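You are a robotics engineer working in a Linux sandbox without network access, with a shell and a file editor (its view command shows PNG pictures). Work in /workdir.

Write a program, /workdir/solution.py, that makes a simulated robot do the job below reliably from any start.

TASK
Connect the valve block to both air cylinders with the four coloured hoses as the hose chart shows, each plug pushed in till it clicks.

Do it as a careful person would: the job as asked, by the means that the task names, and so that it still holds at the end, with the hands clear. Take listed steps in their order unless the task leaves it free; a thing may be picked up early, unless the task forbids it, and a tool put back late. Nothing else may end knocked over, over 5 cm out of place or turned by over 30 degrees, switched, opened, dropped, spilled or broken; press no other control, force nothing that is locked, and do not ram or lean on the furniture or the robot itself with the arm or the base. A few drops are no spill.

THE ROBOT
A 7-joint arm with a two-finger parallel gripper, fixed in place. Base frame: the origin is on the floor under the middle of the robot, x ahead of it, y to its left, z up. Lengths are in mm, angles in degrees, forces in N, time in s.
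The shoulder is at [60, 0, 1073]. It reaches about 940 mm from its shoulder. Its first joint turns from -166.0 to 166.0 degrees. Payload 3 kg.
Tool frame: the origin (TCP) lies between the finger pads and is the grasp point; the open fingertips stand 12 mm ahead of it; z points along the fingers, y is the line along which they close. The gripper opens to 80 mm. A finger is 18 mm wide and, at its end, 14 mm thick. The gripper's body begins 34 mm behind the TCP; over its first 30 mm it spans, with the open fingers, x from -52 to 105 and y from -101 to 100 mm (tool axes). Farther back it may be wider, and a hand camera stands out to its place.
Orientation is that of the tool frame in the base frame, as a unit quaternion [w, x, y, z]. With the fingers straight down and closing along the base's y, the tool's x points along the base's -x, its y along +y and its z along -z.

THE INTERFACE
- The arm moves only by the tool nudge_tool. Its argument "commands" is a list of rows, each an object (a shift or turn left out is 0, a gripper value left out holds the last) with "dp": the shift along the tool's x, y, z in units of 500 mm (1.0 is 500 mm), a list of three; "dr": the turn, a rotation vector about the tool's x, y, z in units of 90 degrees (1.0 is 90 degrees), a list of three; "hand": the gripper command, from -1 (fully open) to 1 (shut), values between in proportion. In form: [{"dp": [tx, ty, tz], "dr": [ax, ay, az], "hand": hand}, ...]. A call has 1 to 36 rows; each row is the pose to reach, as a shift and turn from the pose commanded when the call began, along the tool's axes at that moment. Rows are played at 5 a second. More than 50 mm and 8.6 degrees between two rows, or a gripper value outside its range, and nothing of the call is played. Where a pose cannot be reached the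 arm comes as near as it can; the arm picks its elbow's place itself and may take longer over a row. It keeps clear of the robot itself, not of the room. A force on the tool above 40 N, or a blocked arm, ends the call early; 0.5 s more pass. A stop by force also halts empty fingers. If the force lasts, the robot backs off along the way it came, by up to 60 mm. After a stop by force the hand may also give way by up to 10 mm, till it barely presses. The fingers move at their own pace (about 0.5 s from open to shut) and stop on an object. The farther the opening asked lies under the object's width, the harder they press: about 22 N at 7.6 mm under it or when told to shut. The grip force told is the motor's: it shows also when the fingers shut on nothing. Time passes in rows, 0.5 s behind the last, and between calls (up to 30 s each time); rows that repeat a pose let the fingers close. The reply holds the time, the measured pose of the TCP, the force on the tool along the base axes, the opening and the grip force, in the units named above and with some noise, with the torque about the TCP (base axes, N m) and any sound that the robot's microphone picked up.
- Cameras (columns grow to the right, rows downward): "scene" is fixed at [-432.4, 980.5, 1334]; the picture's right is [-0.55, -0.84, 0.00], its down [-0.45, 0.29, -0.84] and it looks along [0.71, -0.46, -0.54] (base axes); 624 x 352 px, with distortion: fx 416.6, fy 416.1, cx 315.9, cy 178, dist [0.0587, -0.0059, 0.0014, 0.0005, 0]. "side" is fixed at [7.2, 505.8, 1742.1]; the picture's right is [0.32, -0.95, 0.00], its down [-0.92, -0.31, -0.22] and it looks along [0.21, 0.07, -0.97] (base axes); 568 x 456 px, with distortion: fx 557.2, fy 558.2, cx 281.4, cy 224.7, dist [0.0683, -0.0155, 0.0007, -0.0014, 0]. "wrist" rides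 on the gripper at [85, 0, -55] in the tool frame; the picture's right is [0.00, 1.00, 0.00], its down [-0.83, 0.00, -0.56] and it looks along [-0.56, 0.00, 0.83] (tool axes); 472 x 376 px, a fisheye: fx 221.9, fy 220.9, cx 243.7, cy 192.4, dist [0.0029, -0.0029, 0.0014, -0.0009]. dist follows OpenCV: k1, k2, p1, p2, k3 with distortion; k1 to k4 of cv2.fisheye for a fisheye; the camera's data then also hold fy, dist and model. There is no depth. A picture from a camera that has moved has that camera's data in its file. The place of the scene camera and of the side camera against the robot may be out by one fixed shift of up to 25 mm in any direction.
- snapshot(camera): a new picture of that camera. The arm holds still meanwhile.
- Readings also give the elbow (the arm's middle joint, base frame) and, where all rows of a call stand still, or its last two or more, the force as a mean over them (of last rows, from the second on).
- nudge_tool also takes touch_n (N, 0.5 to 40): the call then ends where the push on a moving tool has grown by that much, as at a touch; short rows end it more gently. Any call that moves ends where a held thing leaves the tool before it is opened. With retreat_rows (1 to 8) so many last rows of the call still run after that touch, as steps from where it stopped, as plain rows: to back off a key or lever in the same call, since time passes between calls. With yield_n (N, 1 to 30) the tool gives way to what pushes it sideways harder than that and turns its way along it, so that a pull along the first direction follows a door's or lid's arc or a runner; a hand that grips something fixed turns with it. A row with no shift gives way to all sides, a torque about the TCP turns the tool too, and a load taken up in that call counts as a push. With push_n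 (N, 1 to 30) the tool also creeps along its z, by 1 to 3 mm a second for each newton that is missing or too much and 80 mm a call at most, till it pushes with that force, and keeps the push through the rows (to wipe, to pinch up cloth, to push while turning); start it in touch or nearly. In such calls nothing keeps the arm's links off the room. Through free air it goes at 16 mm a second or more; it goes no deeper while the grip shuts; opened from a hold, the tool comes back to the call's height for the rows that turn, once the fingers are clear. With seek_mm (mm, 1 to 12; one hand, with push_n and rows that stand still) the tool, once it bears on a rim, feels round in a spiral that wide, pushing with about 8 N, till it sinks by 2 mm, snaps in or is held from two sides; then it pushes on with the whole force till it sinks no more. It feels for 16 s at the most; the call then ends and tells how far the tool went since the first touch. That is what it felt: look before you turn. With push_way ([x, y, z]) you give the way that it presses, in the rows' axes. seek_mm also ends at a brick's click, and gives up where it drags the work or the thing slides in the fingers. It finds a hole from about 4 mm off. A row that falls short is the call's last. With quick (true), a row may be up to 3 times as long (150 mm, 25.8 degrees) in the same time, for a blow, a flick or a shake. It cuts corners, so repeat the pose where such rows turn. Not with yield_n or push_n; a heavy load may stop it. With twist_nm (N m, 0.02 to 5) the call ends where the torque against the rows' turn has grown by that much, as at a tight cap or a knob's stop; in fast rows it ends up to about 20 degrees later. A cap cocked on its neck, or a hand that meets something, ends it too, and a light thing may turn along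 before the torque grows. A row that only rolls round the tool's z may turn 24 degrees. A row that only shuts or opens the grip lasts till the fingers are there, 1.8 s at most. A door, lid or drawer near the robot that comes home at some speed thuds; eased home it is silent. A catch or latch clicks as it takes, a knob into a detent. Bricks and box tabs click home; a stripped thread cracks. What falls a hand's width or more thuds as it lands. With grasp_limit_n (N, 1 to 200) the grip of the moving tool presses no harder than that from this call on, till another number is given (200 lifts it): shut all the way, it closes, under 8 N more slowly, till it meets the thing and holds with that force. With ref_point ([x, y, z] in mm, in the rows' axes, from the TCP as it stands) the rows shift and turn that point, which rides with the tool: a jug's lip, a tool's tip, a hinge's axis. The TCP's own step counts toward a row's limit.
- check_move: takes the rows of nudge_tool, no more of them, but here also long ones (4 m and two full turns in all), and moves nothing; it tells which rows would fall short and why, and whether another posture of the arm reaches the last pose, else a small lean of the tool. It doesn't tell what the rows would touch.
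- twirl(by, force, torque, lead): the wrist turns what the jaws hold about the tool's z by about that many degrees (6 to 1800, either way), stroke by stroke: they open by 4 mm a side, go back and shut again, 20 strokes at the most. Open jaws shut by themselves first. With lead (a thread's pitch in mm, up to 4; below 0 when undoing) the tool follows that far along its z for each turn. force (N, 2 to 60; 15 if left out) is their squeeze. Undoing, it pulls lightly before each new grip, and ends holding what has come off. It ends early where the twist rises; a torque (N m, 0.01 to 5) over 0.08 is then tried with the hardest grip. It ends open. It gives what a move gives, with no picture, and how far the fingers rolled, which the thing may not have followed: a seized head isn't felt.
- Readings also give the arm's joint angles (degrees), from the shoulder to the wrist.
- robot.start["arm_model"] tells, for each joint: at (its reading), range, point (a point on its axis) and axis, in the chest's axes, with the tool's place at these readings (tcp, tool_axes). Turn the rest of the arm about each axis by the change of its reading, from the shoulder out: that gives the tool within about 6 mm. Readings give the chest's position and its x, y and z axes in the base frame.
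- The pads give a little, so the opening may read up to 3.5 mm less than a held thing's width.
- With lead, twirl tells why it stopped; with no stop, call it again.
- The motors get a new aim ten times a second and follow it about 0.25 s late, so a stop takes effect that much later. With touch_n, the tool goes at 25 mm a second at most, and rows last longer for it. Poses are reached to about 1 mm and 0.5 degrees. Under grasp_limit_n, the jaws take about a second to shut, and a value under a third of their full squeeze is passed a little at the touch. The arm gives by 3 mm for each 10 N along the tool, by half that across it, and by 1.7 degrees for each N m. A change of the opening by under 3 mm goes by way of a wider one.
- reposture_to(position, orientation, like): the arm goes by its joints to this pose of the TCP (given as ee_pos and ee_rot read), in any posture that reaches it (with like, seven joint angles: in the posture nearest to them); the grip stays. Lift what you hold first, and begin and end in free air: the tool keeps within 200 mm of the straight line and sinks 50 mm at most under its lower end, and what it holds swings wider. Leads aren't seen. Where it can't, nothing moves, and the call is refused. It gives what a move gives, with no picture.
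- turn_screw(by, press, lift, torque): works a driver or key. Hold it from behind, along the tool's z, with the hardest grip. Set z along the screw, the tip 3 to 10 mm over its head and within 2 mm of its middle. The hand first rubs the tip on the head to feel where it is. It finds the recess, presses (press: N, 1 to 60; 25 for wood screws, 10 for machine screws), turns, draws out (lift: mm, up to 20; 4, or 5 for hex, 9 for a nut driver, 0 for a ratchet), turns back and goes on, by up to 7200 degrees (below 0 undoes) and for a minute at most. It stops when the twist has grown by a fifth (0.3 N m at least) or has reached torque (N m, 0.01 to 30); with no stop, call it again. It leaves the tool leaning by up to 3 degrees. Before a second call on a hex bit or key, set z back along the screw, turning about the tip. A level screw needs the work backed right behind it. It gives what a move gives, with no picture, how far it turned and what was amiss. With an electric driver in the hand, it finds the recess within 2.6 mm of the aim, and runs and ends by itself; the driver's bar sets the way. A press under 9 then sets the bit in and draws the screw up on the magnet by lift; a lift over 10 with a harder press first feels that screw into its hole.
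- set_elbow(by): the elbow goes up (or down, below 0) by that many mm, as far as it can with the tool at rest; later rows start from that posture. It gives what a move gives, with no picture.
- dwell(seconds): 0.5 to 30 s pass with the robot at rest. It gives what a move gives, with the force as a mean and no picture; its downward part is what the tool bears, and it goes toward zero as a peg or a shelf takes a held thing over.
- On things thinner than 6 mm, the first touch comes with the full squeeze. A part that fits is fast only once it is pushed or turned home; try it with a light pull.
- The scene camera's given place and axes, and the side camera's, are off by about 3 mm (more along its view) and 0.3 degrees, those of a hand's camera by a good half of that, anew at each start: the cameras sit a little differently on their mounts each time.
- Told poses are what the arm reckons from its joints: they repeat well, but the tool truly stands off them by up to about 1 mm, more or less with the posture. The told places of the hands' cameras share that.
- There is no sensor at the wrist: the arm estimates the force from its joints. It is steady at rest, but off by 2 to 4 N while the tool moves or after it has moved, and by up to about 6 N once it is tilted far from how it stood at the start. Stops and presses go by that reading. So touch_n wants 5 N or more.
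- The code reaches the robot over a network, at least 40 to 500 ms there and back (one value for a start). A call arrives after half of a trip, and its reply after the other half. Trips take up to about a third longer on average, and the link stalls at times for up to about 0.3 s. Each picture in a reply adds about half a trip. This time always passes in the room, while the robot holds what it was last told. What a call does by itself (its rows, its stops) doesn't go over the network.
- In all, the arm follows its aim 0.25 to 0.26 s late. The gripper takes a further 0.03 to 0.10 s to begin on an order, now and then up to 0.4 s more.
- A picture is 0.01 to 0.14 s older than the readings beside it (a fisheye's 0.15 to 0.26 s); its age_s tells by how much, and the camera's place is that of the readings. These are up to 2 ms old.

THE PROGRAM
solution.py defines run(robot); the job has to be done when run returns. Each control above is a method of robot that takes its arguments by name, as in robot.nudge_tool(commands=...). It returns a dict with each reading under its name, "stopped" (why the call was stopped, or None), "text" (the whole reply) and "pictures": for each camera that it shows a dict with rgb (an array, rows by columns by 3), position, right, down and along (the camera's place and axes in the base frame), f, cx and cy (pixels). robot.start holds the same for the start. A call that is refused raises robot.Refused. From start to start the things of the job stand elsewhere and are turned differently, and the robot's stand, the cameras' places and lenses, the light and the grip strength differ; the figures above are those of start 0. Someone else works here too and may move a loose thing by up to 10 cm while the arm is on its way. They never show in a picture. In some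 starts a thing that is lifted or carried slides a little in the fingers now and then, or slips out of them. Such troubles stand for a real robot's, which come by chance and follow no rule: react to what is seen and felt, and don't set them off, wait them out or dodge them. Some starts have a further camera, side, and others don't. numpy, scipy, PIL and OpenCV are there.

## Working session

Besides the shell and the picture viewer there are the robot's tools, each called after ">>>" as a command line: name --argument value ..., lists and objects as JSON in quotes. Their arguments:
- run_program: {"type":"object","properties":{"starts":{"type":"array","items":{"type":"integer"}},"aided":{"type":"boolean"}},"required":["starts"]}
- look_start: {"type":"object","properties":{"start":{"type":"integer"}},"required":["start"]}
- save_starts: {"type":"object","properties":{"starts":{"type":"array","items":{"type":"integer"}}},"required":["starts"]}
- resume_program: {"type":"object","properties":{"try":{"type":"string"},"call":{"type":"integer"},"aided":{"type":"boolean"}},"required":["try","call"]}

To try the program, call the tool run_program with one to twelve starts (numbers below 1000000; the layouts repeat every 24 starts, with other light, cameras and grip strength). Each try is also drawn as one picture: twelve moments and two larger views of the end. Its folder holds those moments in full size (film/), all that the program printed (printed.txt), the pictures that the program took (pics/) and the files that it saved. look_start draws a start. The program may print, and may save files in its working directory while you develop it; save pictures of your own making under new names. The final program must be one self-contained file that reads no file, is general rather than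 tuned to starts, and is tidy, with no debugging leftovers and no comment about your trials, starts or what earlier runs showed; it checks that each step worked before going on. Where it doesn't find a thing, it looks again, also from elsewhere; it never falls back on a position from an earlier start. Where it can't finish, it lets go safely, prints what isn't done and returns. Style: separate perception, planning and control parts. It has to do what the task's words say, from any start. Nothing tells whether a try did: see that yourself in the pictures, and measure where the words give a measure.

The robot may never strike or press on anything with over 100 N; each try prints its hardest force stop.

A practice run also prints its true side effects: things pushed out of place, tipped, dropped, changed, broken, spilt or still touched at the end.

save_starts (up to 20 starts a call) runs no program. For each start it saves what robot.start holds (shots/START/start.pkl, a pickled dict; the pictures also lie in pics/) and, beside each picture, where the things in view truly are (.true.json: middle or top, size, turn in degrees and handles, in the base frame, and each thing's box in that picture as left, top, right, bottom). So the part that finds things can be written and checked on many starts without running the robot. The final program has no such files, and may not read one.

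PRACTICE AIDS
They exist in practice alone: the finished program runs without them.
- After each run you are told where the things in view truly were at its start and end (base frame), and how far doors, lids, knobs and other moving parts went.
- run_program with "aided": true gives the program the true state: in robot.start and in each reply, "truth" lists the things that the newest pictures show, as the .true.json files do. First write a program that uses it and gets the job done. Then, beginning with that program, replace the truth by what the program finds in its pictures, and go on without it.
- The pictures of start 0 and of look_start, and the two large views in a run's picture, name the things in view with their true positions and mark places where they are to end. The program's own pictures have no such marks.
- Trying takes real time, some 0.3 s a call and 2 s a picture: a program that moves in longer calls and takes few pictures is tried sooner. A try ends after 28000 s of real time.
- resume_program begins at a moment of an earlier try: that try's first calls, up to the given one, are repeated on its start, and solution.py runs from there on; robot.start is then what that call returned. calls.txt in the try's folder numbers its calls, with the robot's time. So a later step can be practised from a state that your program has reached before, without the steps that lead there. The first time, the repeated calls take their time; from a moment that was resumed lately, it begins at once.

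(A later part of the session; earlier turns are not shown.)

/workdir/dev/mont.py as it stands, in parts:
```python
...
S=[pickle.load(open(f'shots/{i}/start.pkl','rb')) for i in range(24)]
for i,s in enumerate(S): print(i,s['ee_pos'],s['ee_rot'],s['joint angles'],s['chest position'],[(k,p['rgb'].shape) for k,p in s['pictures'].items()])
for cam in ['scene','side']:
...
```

View /workdir/v/scene0.png

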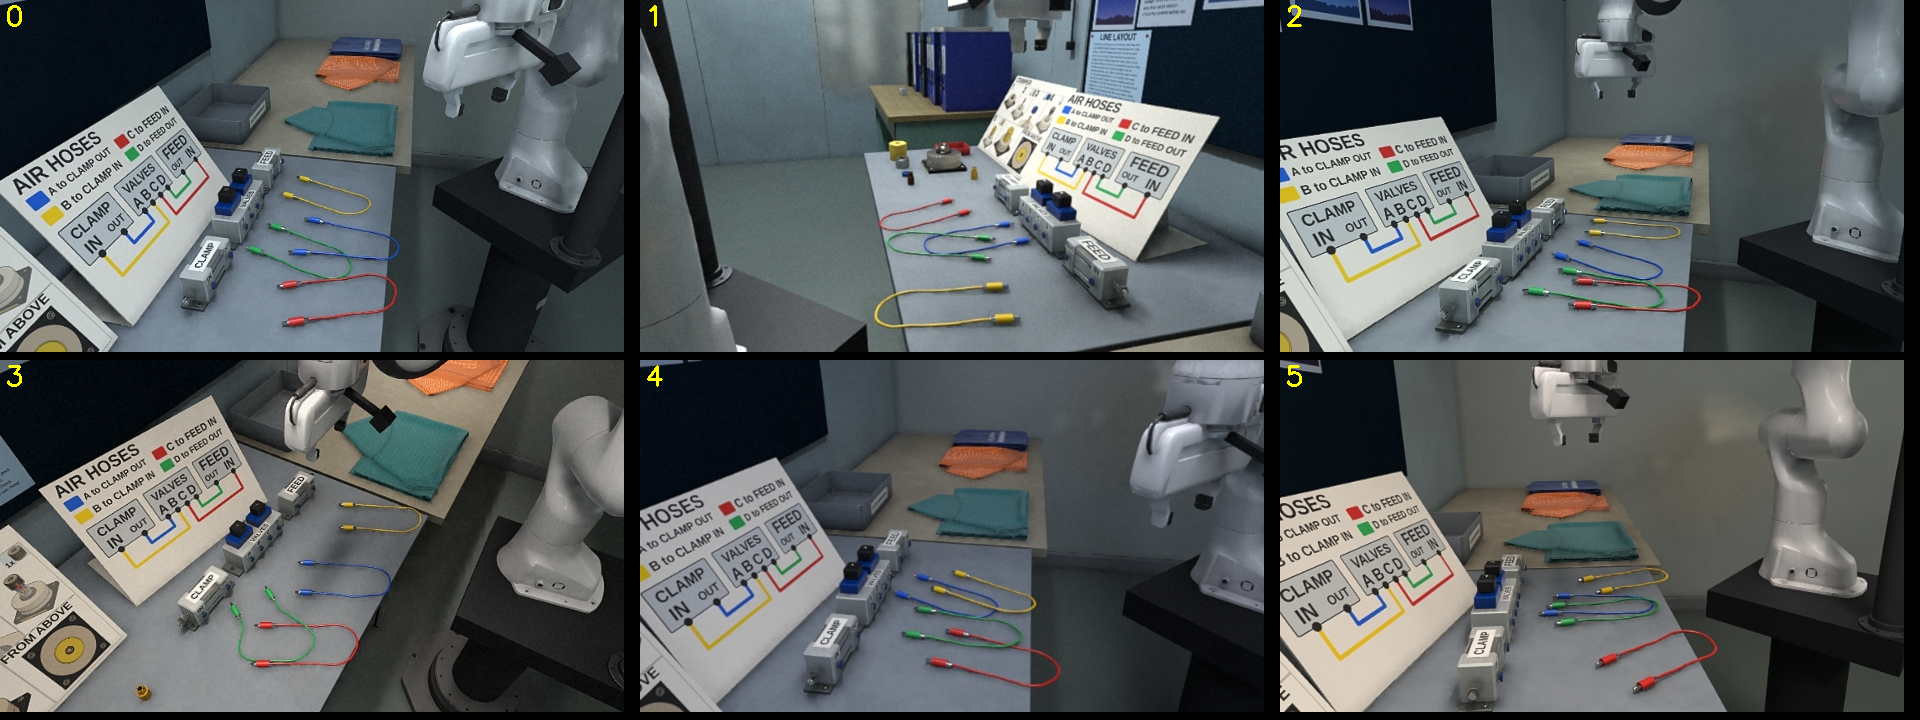

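View /workdir/v/side0.png

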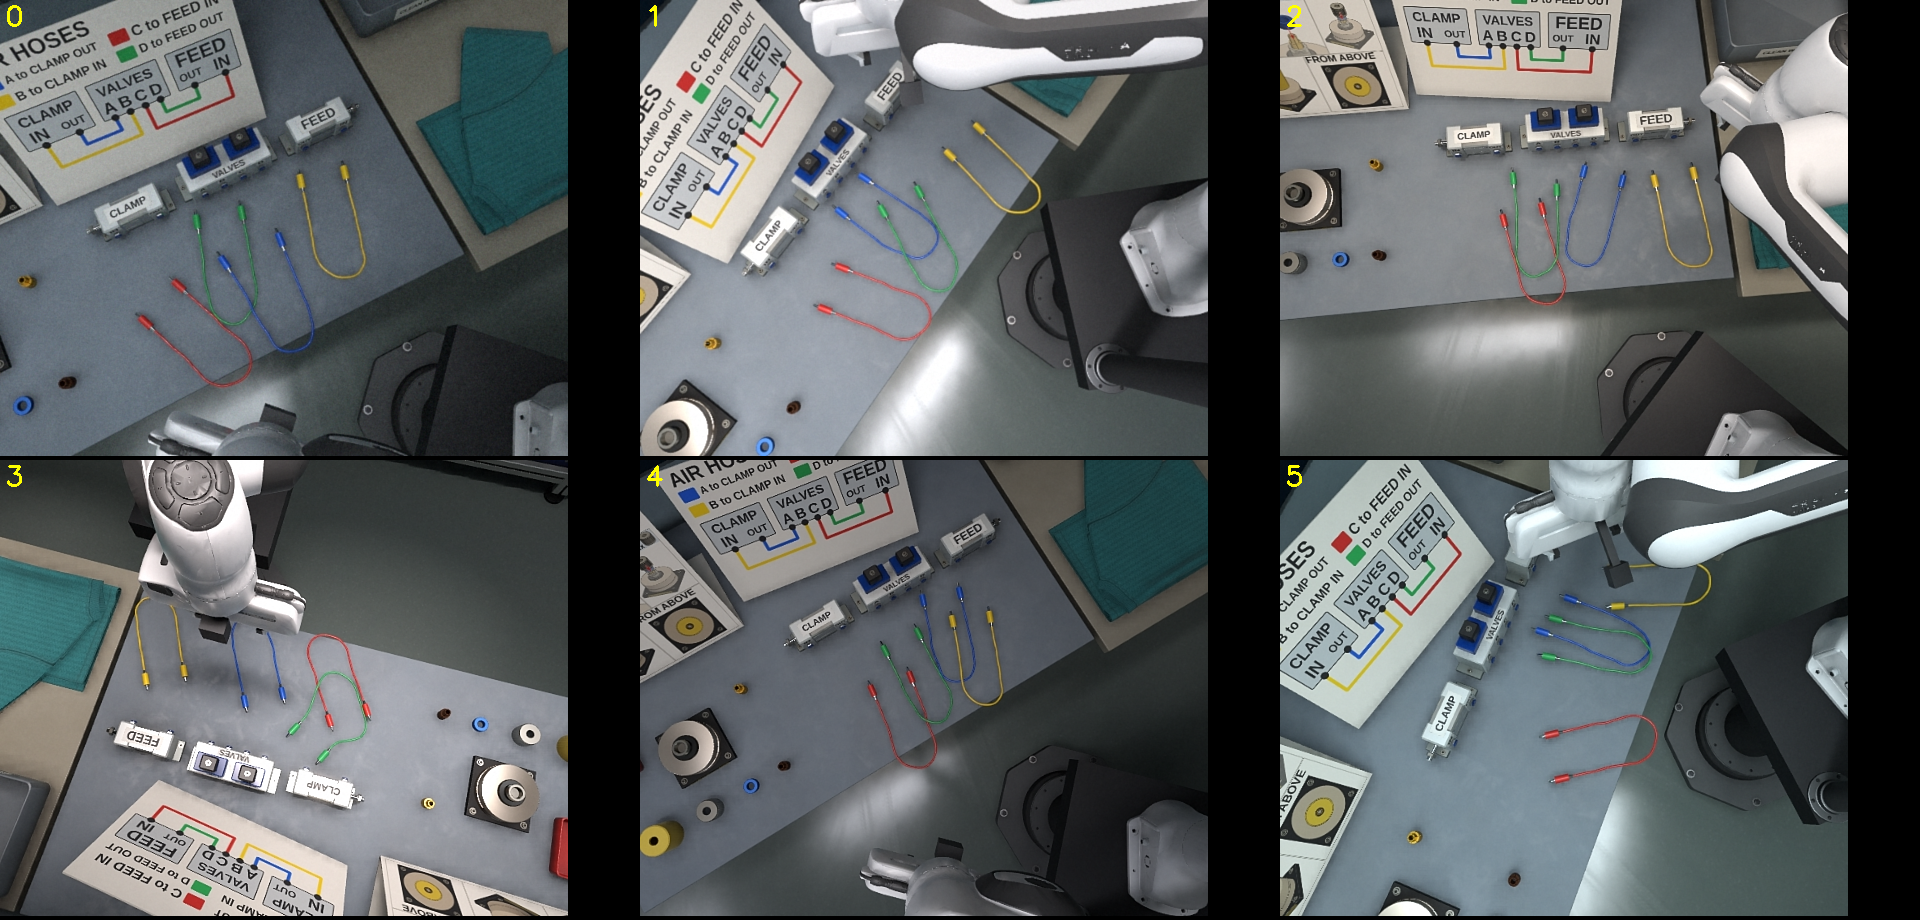

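View /workdir/v/scene1.png

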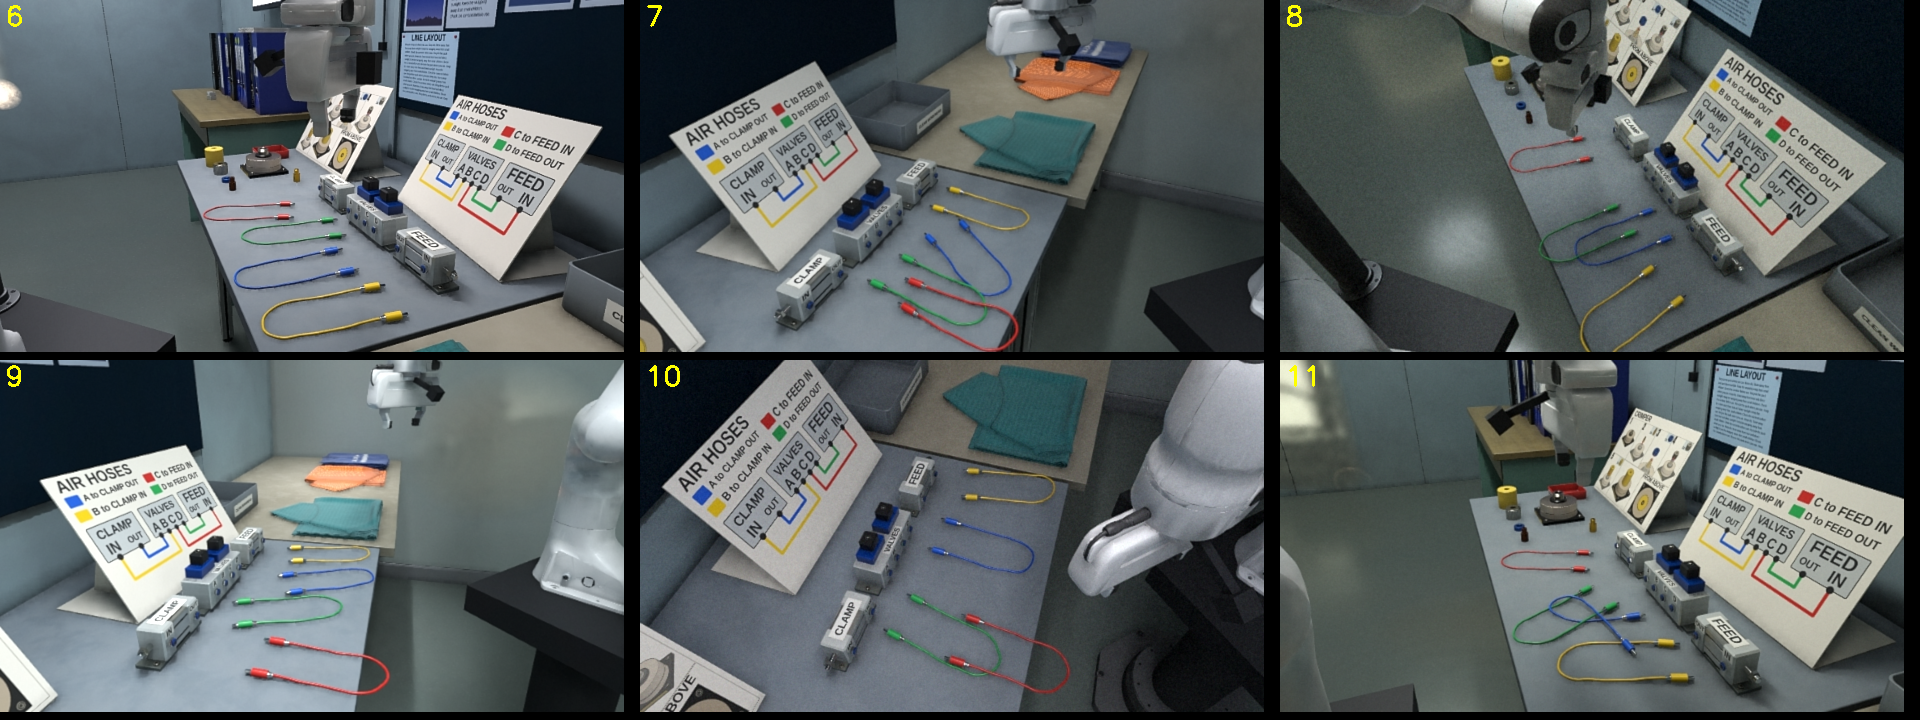

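View /workdir/v/scene2.png

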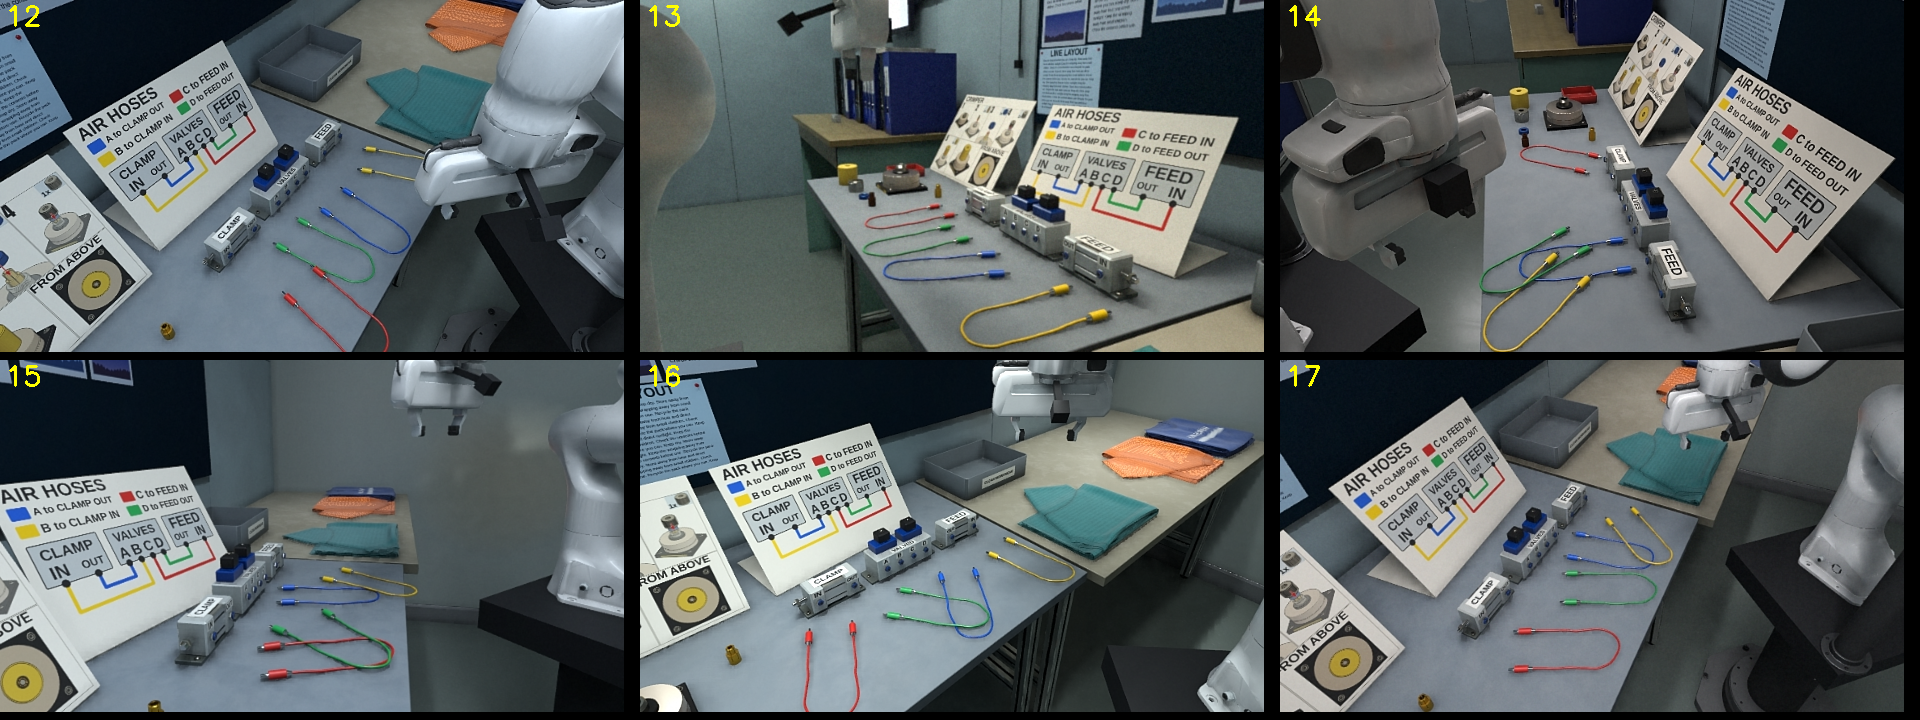

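View /workdir/v/scene3.png

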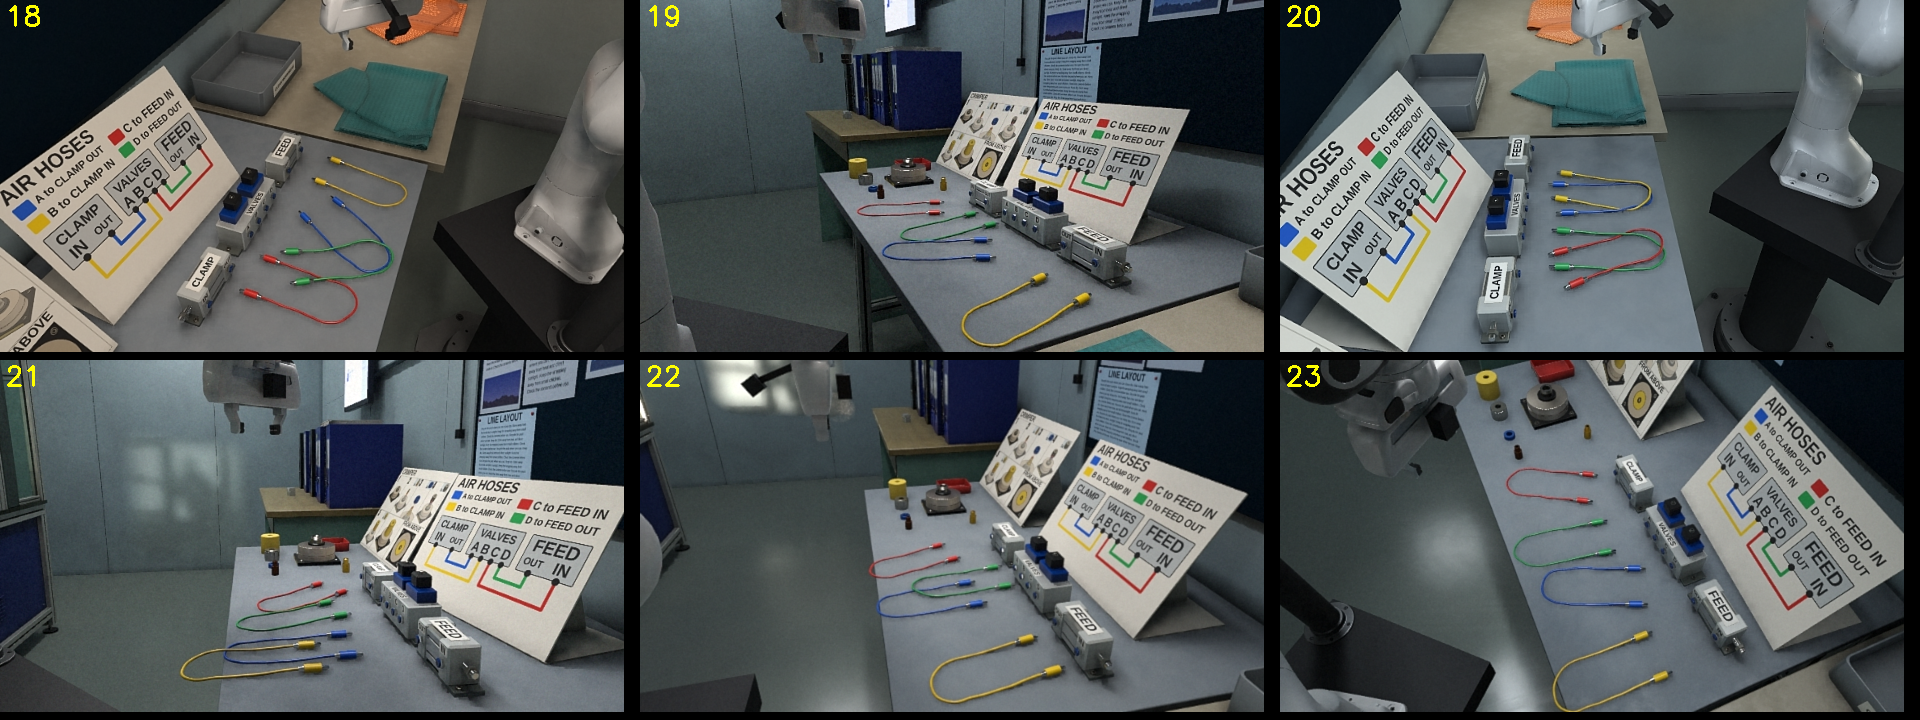

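```bash
cd /workdir; python3 - <<'E'
import json,glob
for i in range(24):
    T={}
    for f in glob.glob(f'shots/{i}/pics/*.true.json'):
        for t in json.load(open(f))['things']:
            T[(t['name'],tuple(t['centre']))]=t
    print(i,' '.join(f"{k[0][0]}({k[1][0]:.0f},{k[1][1]:.0f},{k[1][2]:.0f};{t.get('yaw')},{t.get('tilt')})" for k,t in sorted(T.items()) if 'plug' in k[0]), set(k[0] for k in T if 'plug' not in k[0] and 'hose' not in k[0]))
E
python3 - <<'E'
import cv2
im=cv2.imread('/workdir/shots/16/pics/000_scene.png')[130:330,130:460]
a=cv2.resize(im,None,fx=4,fy=4,interpolation=cv2.INTER_CUBIC)
cv2.imwrite('/workdir/v/a.png',a)
E
```

```text
0 b(135,643,746;-37.0,90) b(207,561,746;-50.0,90) g(190,716,746;-60.0,90) g(232,644,746;-59.0,90) r(-8,738,746;-22.0,90) r(70,706,746;-22.0,90) y(325,559,746;-60.0,90) y(367,487,746;-60.0,90) set()
1 b(205,625,746;-48.0,90) b(269,570,746;-42.0,90) g(196,543,746;-70.0,90) g(224,465,746;-72.0,90) r(23,678,746;-30.0,90) r(96,637,746;-30.0,90) y(291,392,746;-55.0,90) y(338,323,746;-55.0,90) set()
2 b(265,614,746;-65.0,90) b(301,538,746;-65.0,90) g(157,719,746;-43.0,90) g(197,632,746;-48.0,90) r(76,676,746;-34.0,90) r(146,630,746;-35.0,90) y(345,486,746;-39.0,90) y(410,433,746;-39.0,90) {'teal work shirt'}
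3 b(476,336,746;-62.0,90) b(515,262,746;-62.0,90) g(545,379,746;-118.0,90) g(584,453,746;-118.0,90) r(464,522,746;-59.0,90) r(508,449,746;-59.0,90) y(484,113,746;-62.0,90) y(523,39,746;-62.0,90) set()
4 b(423,624,746;-64.0,90) b(460,548,746;-64.0,90) g(292,678,746;-49.0,90) g(348,616,746;-49.0,90) r(200,683,746;-52.0,90) r(250,609,746;-54.0,90) y(393,549,746;-64.0,90) y(422,471,746;-67.0,90) set()
5 b(332,532,746;-41.0,90) b(373,453,746;-44.0,90) g(280,540,746;-34.0,90) g(346,497,746;-39.0,90) r(55,609,746;-10.0,90) r(137,594,746;-10.0,90) y(323,374,746;-20.0,90) y(401,346,746;-20.0,90) set()
6 b(284,533,746;-50.0,90) b(338,469,746;-50.0,90) g(223,671,746;-57.0,90) g(268,601,746;-57.0,90) r(88,728,746;-67.0,90) r(121,651,746;-67.0,90) y(394,436,746;-52.0,90) y(446,370,746;-52.0,90) {'teal work shirt'}
7 b(422,550,746;-76.0,90) b(443,469,746;-79.0,90) g(333,679,746;-50.0,90) g(380,609,746;-54.0,90) r(257,642,746;-56.0,90) r(313,613,746;-47.0,90) y(520,502,746;-46.0,90) y(578,441,746;-46.0,90) set()
8 b(343,536,746;-47.0,90) b(400,475,746;-47.0,90) g(261,520,746;-44.0,90) g(321,462,746;-44.0,90) r(93,721,746;-55.0,90) r(141,652,746;-55.0,90) y(383,385,746;-33.0,90) y(454,339,746;-33.0,90) set()
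9 b(337,557,746;-17.0,90) b(418,532,746;-17.0,90) g(284,699,746;-22.0,90) g(362,667,746;-22.0,90) r(148,734,746;-47.0,90) r(204,673,746;-47.0,90) y(472,473,746;-28.0,90) y(546,434,746;-28.0,90) {'teal work shirt'}
10 b(399,597,746;-47.0,90) b(456,536,746;-47.0,90) g(268,755,746;-56.0,90) g(315,686,746;-57.0,90) r(167,676,747;-47.0,89) r(227,610,746;-49.0,90) y(498,463,746;-32.0,90) y(570,418,746;-32.0,90) set()
11 b(515,178,747;8.0,88) b(560,259,748;78.0,95) g(503,382,746;-66.0,90) g(530,305,747;-68.0,89) r(518,473,746;-115.0,90) r(553,550,746;-115.0,90) y(562,82,746;-110.0,90) y(582,166,746;-115.0,90) set()
12 b(244,571,746;-53.0,90) b(295,504,746;-53.0,90) g(168,688,746;-45.0,90) g(227,628,746;-45.0,90) r(45,690,746;-55.0,90) r(93,622,746;-55.0,90) y(356,437,746;-25.0,90) y(432,402,746;-25.0,90) set()
13 b(558,227,746;-110.0,90) b(587,306,746;-110.0,90) g(576,479,746;-90.0,90) g(577,395,746;-90.0,90) r(618,634,746;-89.0,90) r(620,550,746;-89.0,90) y(618,51,746;-91.0,90) y(620,135,746;-91.0,90) set()
14 b(356,544,746;-47.0,90) b(411,482,746;-47.0,90) g(244,502,746;-16.0,90) g(317,482,746;-19.0,90) r(125,803,746;-79.0,90) r(141,720,746;-79.0,90) y(279,428,747;-1.0,89) y(365,414,747;-3.0,91) {'teal work shirt'}
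15 b(370,559,746;-32.0,90) b(441,514,746;-32.0,90) g(270,637,746;-75.0,90) g(276,525,746;-92.0,90) r(148,712,746;-24.0,90) r(225,678,747;-22.0,89) y(433,409,746;-65.0,90) y(460,332,746;-71.0,90) set()
16 b(351,553,747;-76.0,89) b(371,472,746;-76.0,90) g(219,646,746;-8.0,90) g(301,631,746;-10.0,90) r(155,802,746;-72.0,90) r(181,722,746;-72.0,90) y(447,426,746;-35.0,90) y(515,378,746;-35.0,90) set()
17 b(256,606,746;-31.0,90) b(327,562,746;-31.0,90) g(126,650,746;-19.0,90) g(206,623,746;-19.0,90) r(5,785,746;-17.0,90) r(86,760,746;-17.0,90) y(348,474,746;-81.0,90) y(367,391,746;-79.0,90) set()
18 b(289,478,746;-77.0,90) b(302,391,746;-71.0,90) g(143,550,747;-16.0,89) g(218,540,746;-23.0,90) r(160,648,746;-46.0,90) r(218,588,746;-46.0,90) y(376,400,746;-52.0,90) y(428,333,746;-52.0,90) set()
19 b(246,575,746;-71.0,90) b(274,496,746;-71.0,90) g(176,719,746;-40.0,90) g(240,665,746;-40.0,90) r(59,781,746;-68.0,90) r(90,703,746;-68.0,90) y(383,448,746;-31.0,90) y(455,404,746;-31.0,90) set()
20 b(349,484,746;-45.0,90) b(428,434,746;-48.0,90) g(254,591,746;-47.0,90) g(318,525,746;-53.0,90) r(209,600,746;-19.0,90) r(283,568,746;-29.0,90) y(389,463,746;-60.0,90) y(443,395,746;-59.0,90) set()
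21 b(229,573,746;-46.0,90) b(288,513,746;-46.0,90) g(110,697,746;-25.0,90) g(178,653,746;-30.0,90) r(14,795,746;-12.0,90) r(97,778,746;-8.0,90) y(212,504,746;-44.0,90) y(271,444,746;-45.0,90) set()
22 b(560,397,746;-89.0,90) b(562,313,746;-89.0,90) g(640,449,746;-89.0,90) g(641,365,746;-89.0,90) r(536,592,746;-75.0,90) r(558,511,746;-75.0,90) y(618,186,746;-82.0,90) y(630,103,746;-81.0,90) set()
23 b(350,508,746;-69.0,90) b(380,430,746;-69.0,90) g(230,593,746;-56.0,90) g(277,523,746;-56.0,90) r(155,721,746;-76.0,90) r(175,639,746;-76.0,90) y(411,369,746;-46.0,90) y(470,308,746;-46.0,90) set()
```

View /workdir/v/a.png

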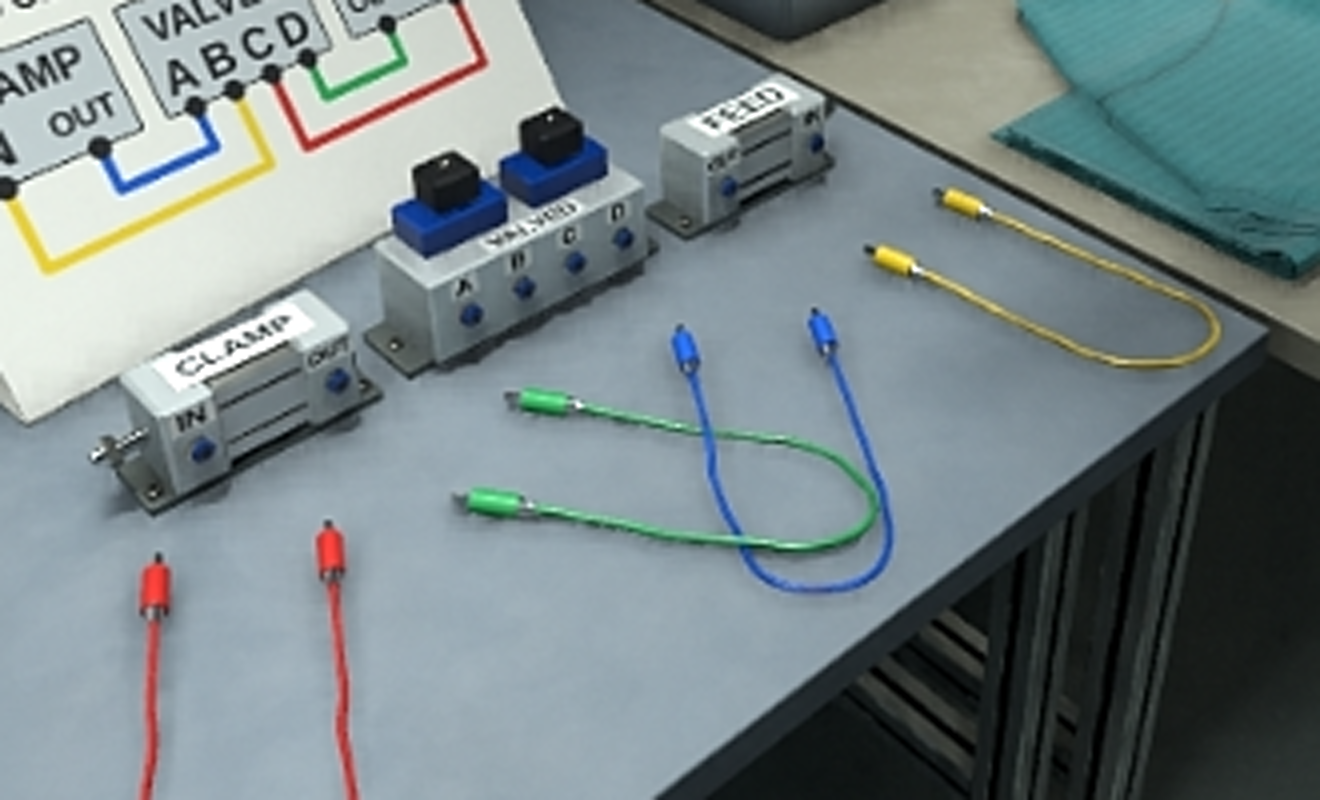

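```bash
cd /workdir; cat > dev/cam.py <<'E'
import numpy as np, cv2, pickle, json, glob
class Cam:
    def __init__(s,p):
        s.rgb=p.get('rgb'); s.pos=np.array(p['position'],float)
        R=np.array([p['right'],p['down'],p['along']],float)
        u,_,vt=np.linalg.svd(R); s.R=u@vt
        s.fx=p['f']; s.fy=p.get('fy',p['f']); s.cx=p['cx']; s.cy=p['cy']
        s.d=np.array(p.get('dist',[0]*5),float); s.fish=p.get('model')=='fisheye'
    def project(s,P):
        q=(np.asarray(P,float)-s.pos)@s.R.T
        x,y,z=q[...,0],q[...,1],q[...,2]
        if s.fish:
            r=np.hypot(x,y)+1e-12; t=np.arctan2(r,z); k=s.d
            td=t*(1+k[0]*t**2+k[1]*t**4+k[2]*t**6+k[3]*t**8)
            a,b=td*x/r,td*y/r
        else:
            z=np.maximum(z,1e-3); x=x/z;y=y/z; r2=np.minimum(x*x+y*y,3); k1,k2,p1,p2,k3=s.d
            g=1+k1*r2+k2*r2**2+k3*r2**3
            a=x*g+2*p1*x*y+p2*(r2+2*x*x); b=y*g+p1*(r2+2*y*y)+2*p2*x*y
        return np.stack([s.fx*a+s.cx,s.fy*b+s.cy],-1)
    def ray(s,uv):
        uv=np.asarray(uv,float); a=(uv[...,0]-s.cx)/s.fx; b=(uv[...,1]-s.cy)/s.fy
        if s.fish:
            td=np.hypot(a,b)+1e-12; t=td.copy(); k=s.d
            for _ in range(8): t=td/(1+k[0]*t**2+k[1]*t**4+k[2]*t**6+k[3]*t**8)
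            q=np.stack([np.sin(t)*a/td,np.sin(t)*b/td,np.cos(t)],-1)
        else:
            x,y=a.copy(),b.copy(); k1,k2,p1,p2,k3=s.d
            for _ in range(10):
                r2=x*x+y*y; g=1+k1*r2+k2*r2**2+k3*r2**3
                x,y=(a-2*p1*x*y-p2*(r2+2*x*x))/g,(b-p1*(r2+2*y*y)-2*p2*x*y)/g
            q=np.stack([x,y,np.ones_like(x)],-1); q/=np.linalg.norm(q,axis=-1,keepdims=True)
        return q@s.R
    def hit(s,uv,z):
        d=s.ray(uv); return s.pos+d*((z-s.pos[2])/d[...,2])[...,None]
    def plane(s,o,ex,ey,w,h,res):
        u,v=np.meshgrid(np.arange(w)*res,np.arange(h)*res)
        P=np.asarray(o)+u[...,None]*np.asarray(ex)+v[...,None]*np.asarray(ey)
        m=s.project(P).astype(np.float32)
        return cv2.remap(s.rgb,m[...,0],m[...,1],cv2.INTER_CUBIC)
def start(i): return pickle.load(open(f'/workdir/shots/{i}/start.pkl','rb'))
def truth(i):
    T={}
    for f in glob.glob(f'/workdir/shots/{i}/pics/*.true.json'):
        for t in json.load(open(f))['things']: T[(t['name'],tuple(t['centre']))]=t
    return list(T.values())
def grid(ims,n):
    h=max(i.shape[0] for i in ims); w=max(i.shape[1] for i in ims)
    ims=[np.pad(i,((0,h-i.shape[0]),(0,w-i.shape[1]),(0,0))) for i in ims]
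    ims+=[np.zeros_like(ims[0])]*(-len(ims)%n)
    return np.vstack([np.hstack(ims[k:k+n]) for k in range(0,len(ims),n)])
def save(name,rgb): cv2.imwrite(f'/workdir/v/{name}.png',np.ascontiguousarray(rgb[...,::-1]))
E
cd dev; python3 - <<'E'
from cam import *
ims=[]
for i in [0,3,13,16]:
    c=Cam(start(i)['pictures']['side'])
    im=c.plane([-150,1000,790],[1,0,0],[0,-1,0],700,700,1.5)
    for k in range(-100,1000,100):
        x=int((k+150)/1.5); cv2.line(im,(x,0),(x,10),(255,255,0)); cv2.putText(im,str(k),(x-10,22),0,.35,(255,255,0))
        y=int((1000-k)/1.5); cv2.line(im,(0,y),(10,y),(255,255,0)); cv2.putText(im,str(k),(12,y+4),0,.35,(255,255,0))
    ims.append(im)
save('a',grid(ims,2))
E
```

```text
(no output)
```

View /workdir/v/a.png

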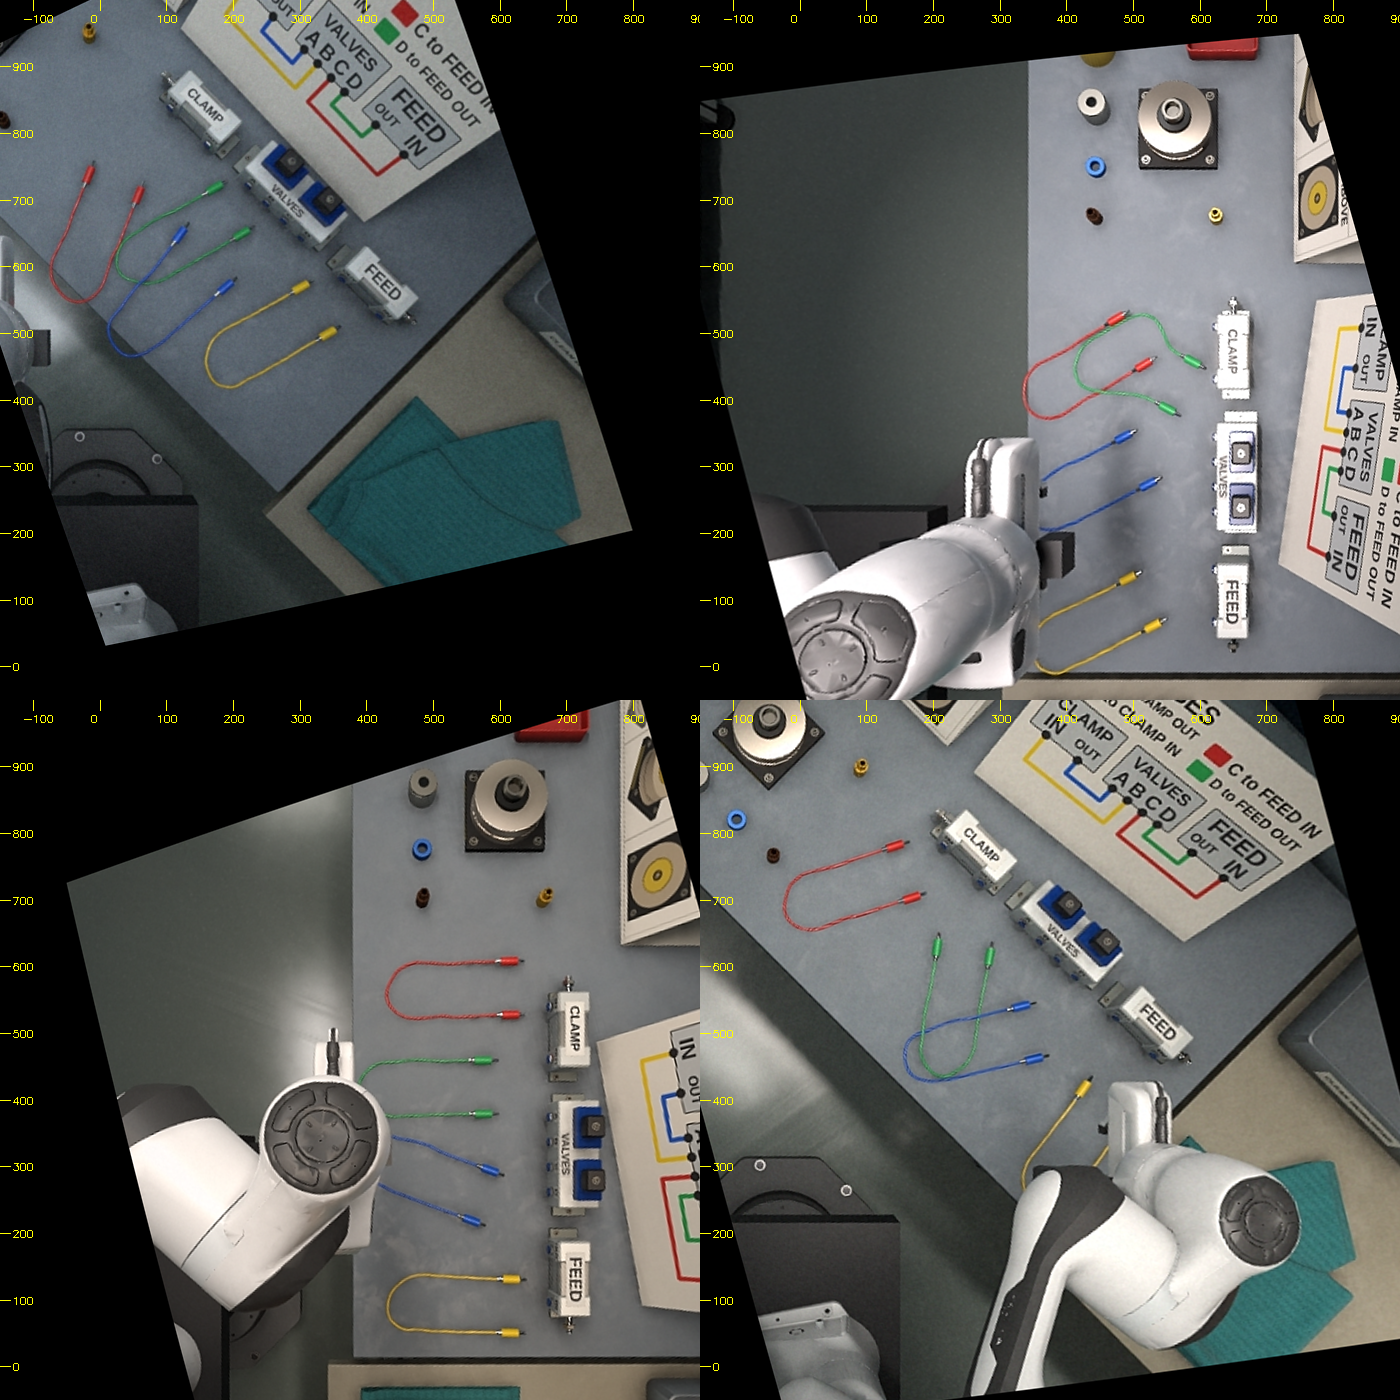

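```bash
cd /workdir/dev; python3 - <<'E'
from cam import *
from scipy.spatial.transform import Rotation as Ro
ims=[]
for i in [6,22,11,13,14,8]:
    s=start(i); c=Cam(s['pictures']['scene'])
    p=np.array(s['ee_pos'])
    # plane y = const through the TCP; tool x = -base x
    im=c.plane(p+[-150,0,200],[1,0,0],[0,0,-1],500,460,0.5)
    for k in range(-150,100,25):
        x=int((k+150)*2); cv2.line(im,(x,450),(x,460),(255,255,0)); cv2.putText(im,str(-k),(x-10,446),0,.35,(255,255,0))
    for k in range(-25,200,25):
        y=int((200-k)*2); cv2.line(im,(0,y),(10,y),(255,255,0)); cv2.putText(im,str(k),(12,y+4),0,.35,(255,255,0))
    cv2.circle(im,(300,400),3,(255,0,0),-1)
    print(i,c.pos-p)
    ims.append(im)
save('a',grid(ims,3))
E
```

```text
6 [ 174.3 -523.5  104. ]
22 [  44.1 -744.7  137.1]
11 [-158.3 -593.2  171.8]
13 [-168.  -713.7    1.4]
14 [ 342.9 -191.4  298.7]
8 [ 240.3 -554.4  462. ]
```

View /workdir/v/a.png

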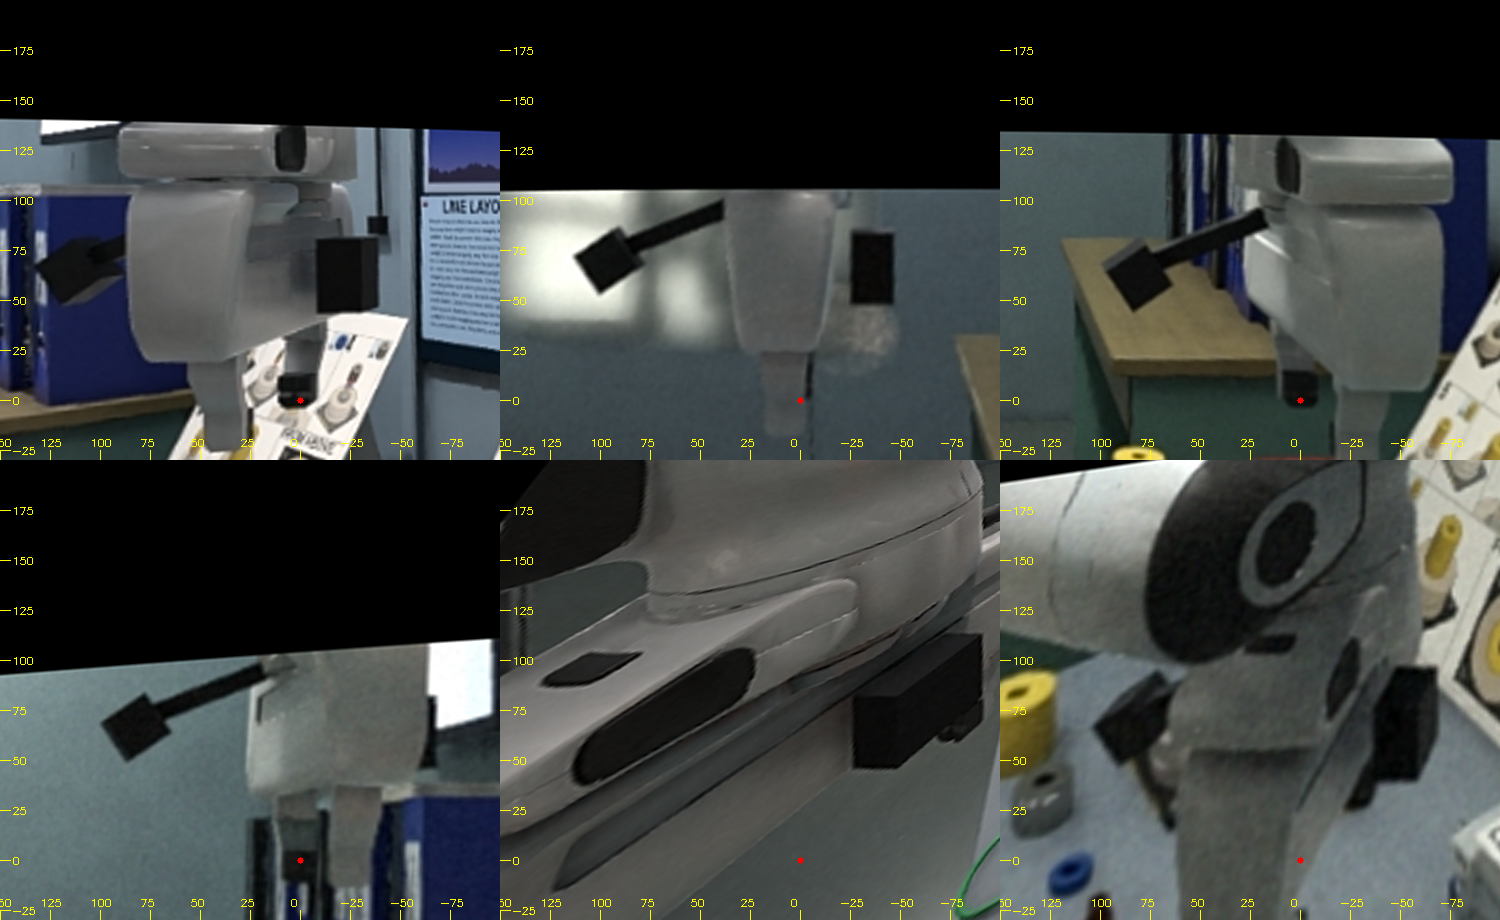

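```bash
cd /workdir; cat > dev/lib.py <<'E'
import numpy as np, pickle, time
from scipy.spatial.transform import Rotation as Ro
def quat2R(q): return Ro.from_quat([q[1],q[2],q[3],q[0]]).as_matrix()
def R2quat(R):
    x,y,z,w=Ro.from_matrix(R).as_quat(); return [float(w),float(x),float(y),float(z)]
def toolR(yaw,tilt):
    """camera side toward yaw; fingers lean toward yaw by tilt"""
    a,t=np.radians([yaw,tilt]); f=np.array([np.cos(a),np.sin(a),0]); u=np.array([0,0,1.])
    x=f*np.cos(t)+u*np.sin(t); z=f*np.sin(t)-u*np.cos(t)
    return np.column_stack([x,np.cross(z,x),z])
class Kin:
    def __init__(s,st):
        m=st['arm_model']; s.at=np.array(m['at']); s.rng=np.array(m['range']); s.pt=np.array(m['point']); s.ax=np.array(m['axis'])
        s.ax/=np.linalg.norm(s.ax,axis=1,keepdims=True)
        s.tcp=np.array(m['tcp']); s.R0=np.array(m['tool_axes']).T; s.c=np.array(st['chest position'])
    def fk(s,q):
        R=np.eye(3); t=np.zeros(3); P=[];A=[]
        Rs=Ro.from_rotvec(s.ax*np.radians(q-s.at)[:,None]).as_matrix()
        for i in range(7):
            P.append(R@s.pt[i]+t); A.append(R@s.ax[i])
            t=t+R@(s.pt[i]-Rs[i]@s.pt[i]); R=R@Rs[i]
        p=R@s.tcp+t; P=np.array(P);A=np.array(A)
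        J=np.vstack([np.cross(A,p-P).T,300*A.T])
        return p+s.c,R@s.R0,J
    def ik(s,p,R,q,it=60):
        q=np.array(q,float)
        for _ in range(it):
            p0,R0,J=s.fk(q); e=np.r_[p-p0,300*Ro.from_matrix(R@R0.T).as_rotvec()]
            if np.linalg.norm(e)<0.2: break
            d=np.degrees(J.T@np.linalg.solve(J@J.T+100*np.eye(6),e)); d*=min(1,15/np.abs(d).max())
            q=np.clip(q+d,s.rng[:,0]+2,s.rng[:,1]-2)
        return q,np.linalg.norm(e)
class Arm:
    def __init__(s,robot):
        s.r=robot; s.n=0; s.hand=-1; s.take(robot.start); s.kin=Kin(robot.start) if 'arm_model' in robot.start else None
    def take(s,r):
        s.last=r; s.p=np.array(r['ee_pos'],float); s.R=quat2R(r['ee_rot']); s.q=np.array(r['joint angles']); return r
    def log(s,tag,r):
        t=r['text'].split('\n')
        keep=[l for l in t if not l.startswith(('chest','elbow','ee_rot'))]
        print(tag,'|',' | '.join(keep),'| pics',list(r.get('pictures',{})))
    def rows(s,poses,hand):
        return [dict(dp=(s.R.T@(p-s.p)/500).tolist(),dr=(Ro.from_matrix(s.R.T@R).as_rotvec()/(np.pi/2)).tolist(),hand=hand) for p,R in poses]
    def go(s,p,R=None,step=40,turn=7,width=None,tag='go',**kw):
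        R=s.R if R is None else R; p=np.array(p,float)
        if width is not None: s.hand=1-width/40
        rv=Ro.from_matrix(s.R.T@R).as_rotvec()
        n=int(max(1,np.ceil(np.linalg.norm(p-s.p)/step),np.ceil(np.degrees(np.linalg.norm(rv))/turn)))
        poses=[(s.p+(p-s.p)*k/n,s.R@Ro.from_rotvec(rv*k/n).as_matrix()) for k in range(1,n+1)]
        for i in range(0,n,36):
            r=s.take(s.r.nudge_tool(commands=s.rows(poses[i:i+36],s.hand),**kw)); s.log(tag,r)
            if r['stopped']: break
        return r
    def grip(s,width,**kw):
        s.hand=1-width/40
        r=s.take(s.r.nudge_tool(commands=[dict(hand=s.hand)]*3,**kw)); s.log('grip',r); return r
    def jump(s,p,R,like):
        r=s.take(s.r.reposture_to(position=list(map(float,p)),orientation=R2quat(R),like=list(map(float,like)))); s.log('jump',r); return r
    def snap(s,cam='wrist',tag=''):
        r=s.r.snapshot(camera=cam); 
        d=dict(r); d['pose']=(s.p,s.R)
        pickle.dump(d,open(f's{s.n:03d}_{cam}{tag}.pkl','wb')); s.n+=1
        return r
E
cat > solution.py <<'E'
import sys; sys.path.insert(0,'/workdir/dev')
from lib import *
def run(robot):
    a=Arm(robot); t0=time.time()
    c=np.array([272,690,740.]); f=np.array([.7071,.7071,0]); l=np.array([-.7071,.7071,0]); u=np.array([0,0,1.])
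    R=toolR(45,30); p=c-150*f+300*u
    q,e=a.kin.ik(p,R,[70,10,0,100,0,60,-160]); print(q,e)
    a.jump(p,R,q); r=a.snap(); print(r.keys(), r['text'])
    for s in (0,170,-170):
        a.go(c-150*f+s*l+140*u,toolR(45,30)); a.snap()
        a.go(c-100*f+s*l+90*u,toolR(45,60)); a.snap()
        a.go(c-40*f+s*l+70*u,toolR(45,30)); a.snap()
        a.go(c-150*f+s*l+140*u,toolR(45,30))
    print(time.time()-t0)
E
cd dev; python3 - <<'E'
from cam import *; from lib import *
k=Kin(start(0)); print(k.fk(np.array(start(3)['joint angles']))[:2], start(3)['ee_pos'])
c=np.array([272,690,740.]); f=np.array([.7071,.7071,0]); l=np.array([-.7071,.7071,0]); u=np.array([0,0,1.])
for t in (0,10,15,20,25,30,40):
    q,e=k.ik(c-20*f+215*l+40*u,toolR(45,t),[80,50,0,50,0,90,-140],300); print(t,q.round(),round(e,1))
E
```

```text
(array([ 472.54662378,  258.15414039, 1121.61559919]), array([[-1.00000000e+00, -6.32857177e-05, -4.38970871e-05],
       [-6.32939549e-05,  1.00000007e+00,  1.87959086e-04],
       [ 4.38451879e-05,  1.87961865e-04, -1.00000006e+00]])) [472.7, 258.0, 1121.7]
0 [  87.   76.   -0.   38.    0.   65. -138.] 25.1
10 [  90.   82.   -7.   30.    0.   61. -135.] 2.9
15 [  90.   75.   -4.   43.   -8.   51. -131.] 0.0
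20 [  92.   72.   -7.   51.  -11.   44. -127.] 0.0
25 [  95.   70.  -10.   57.  -15.   37. -122.] 0.0
30 [  97.   69.  -14.   61.  -18.   32. -117.] 0.1
40 [ 104.   69.  -23.   66.  -25.   24. -104.] 0.0
```

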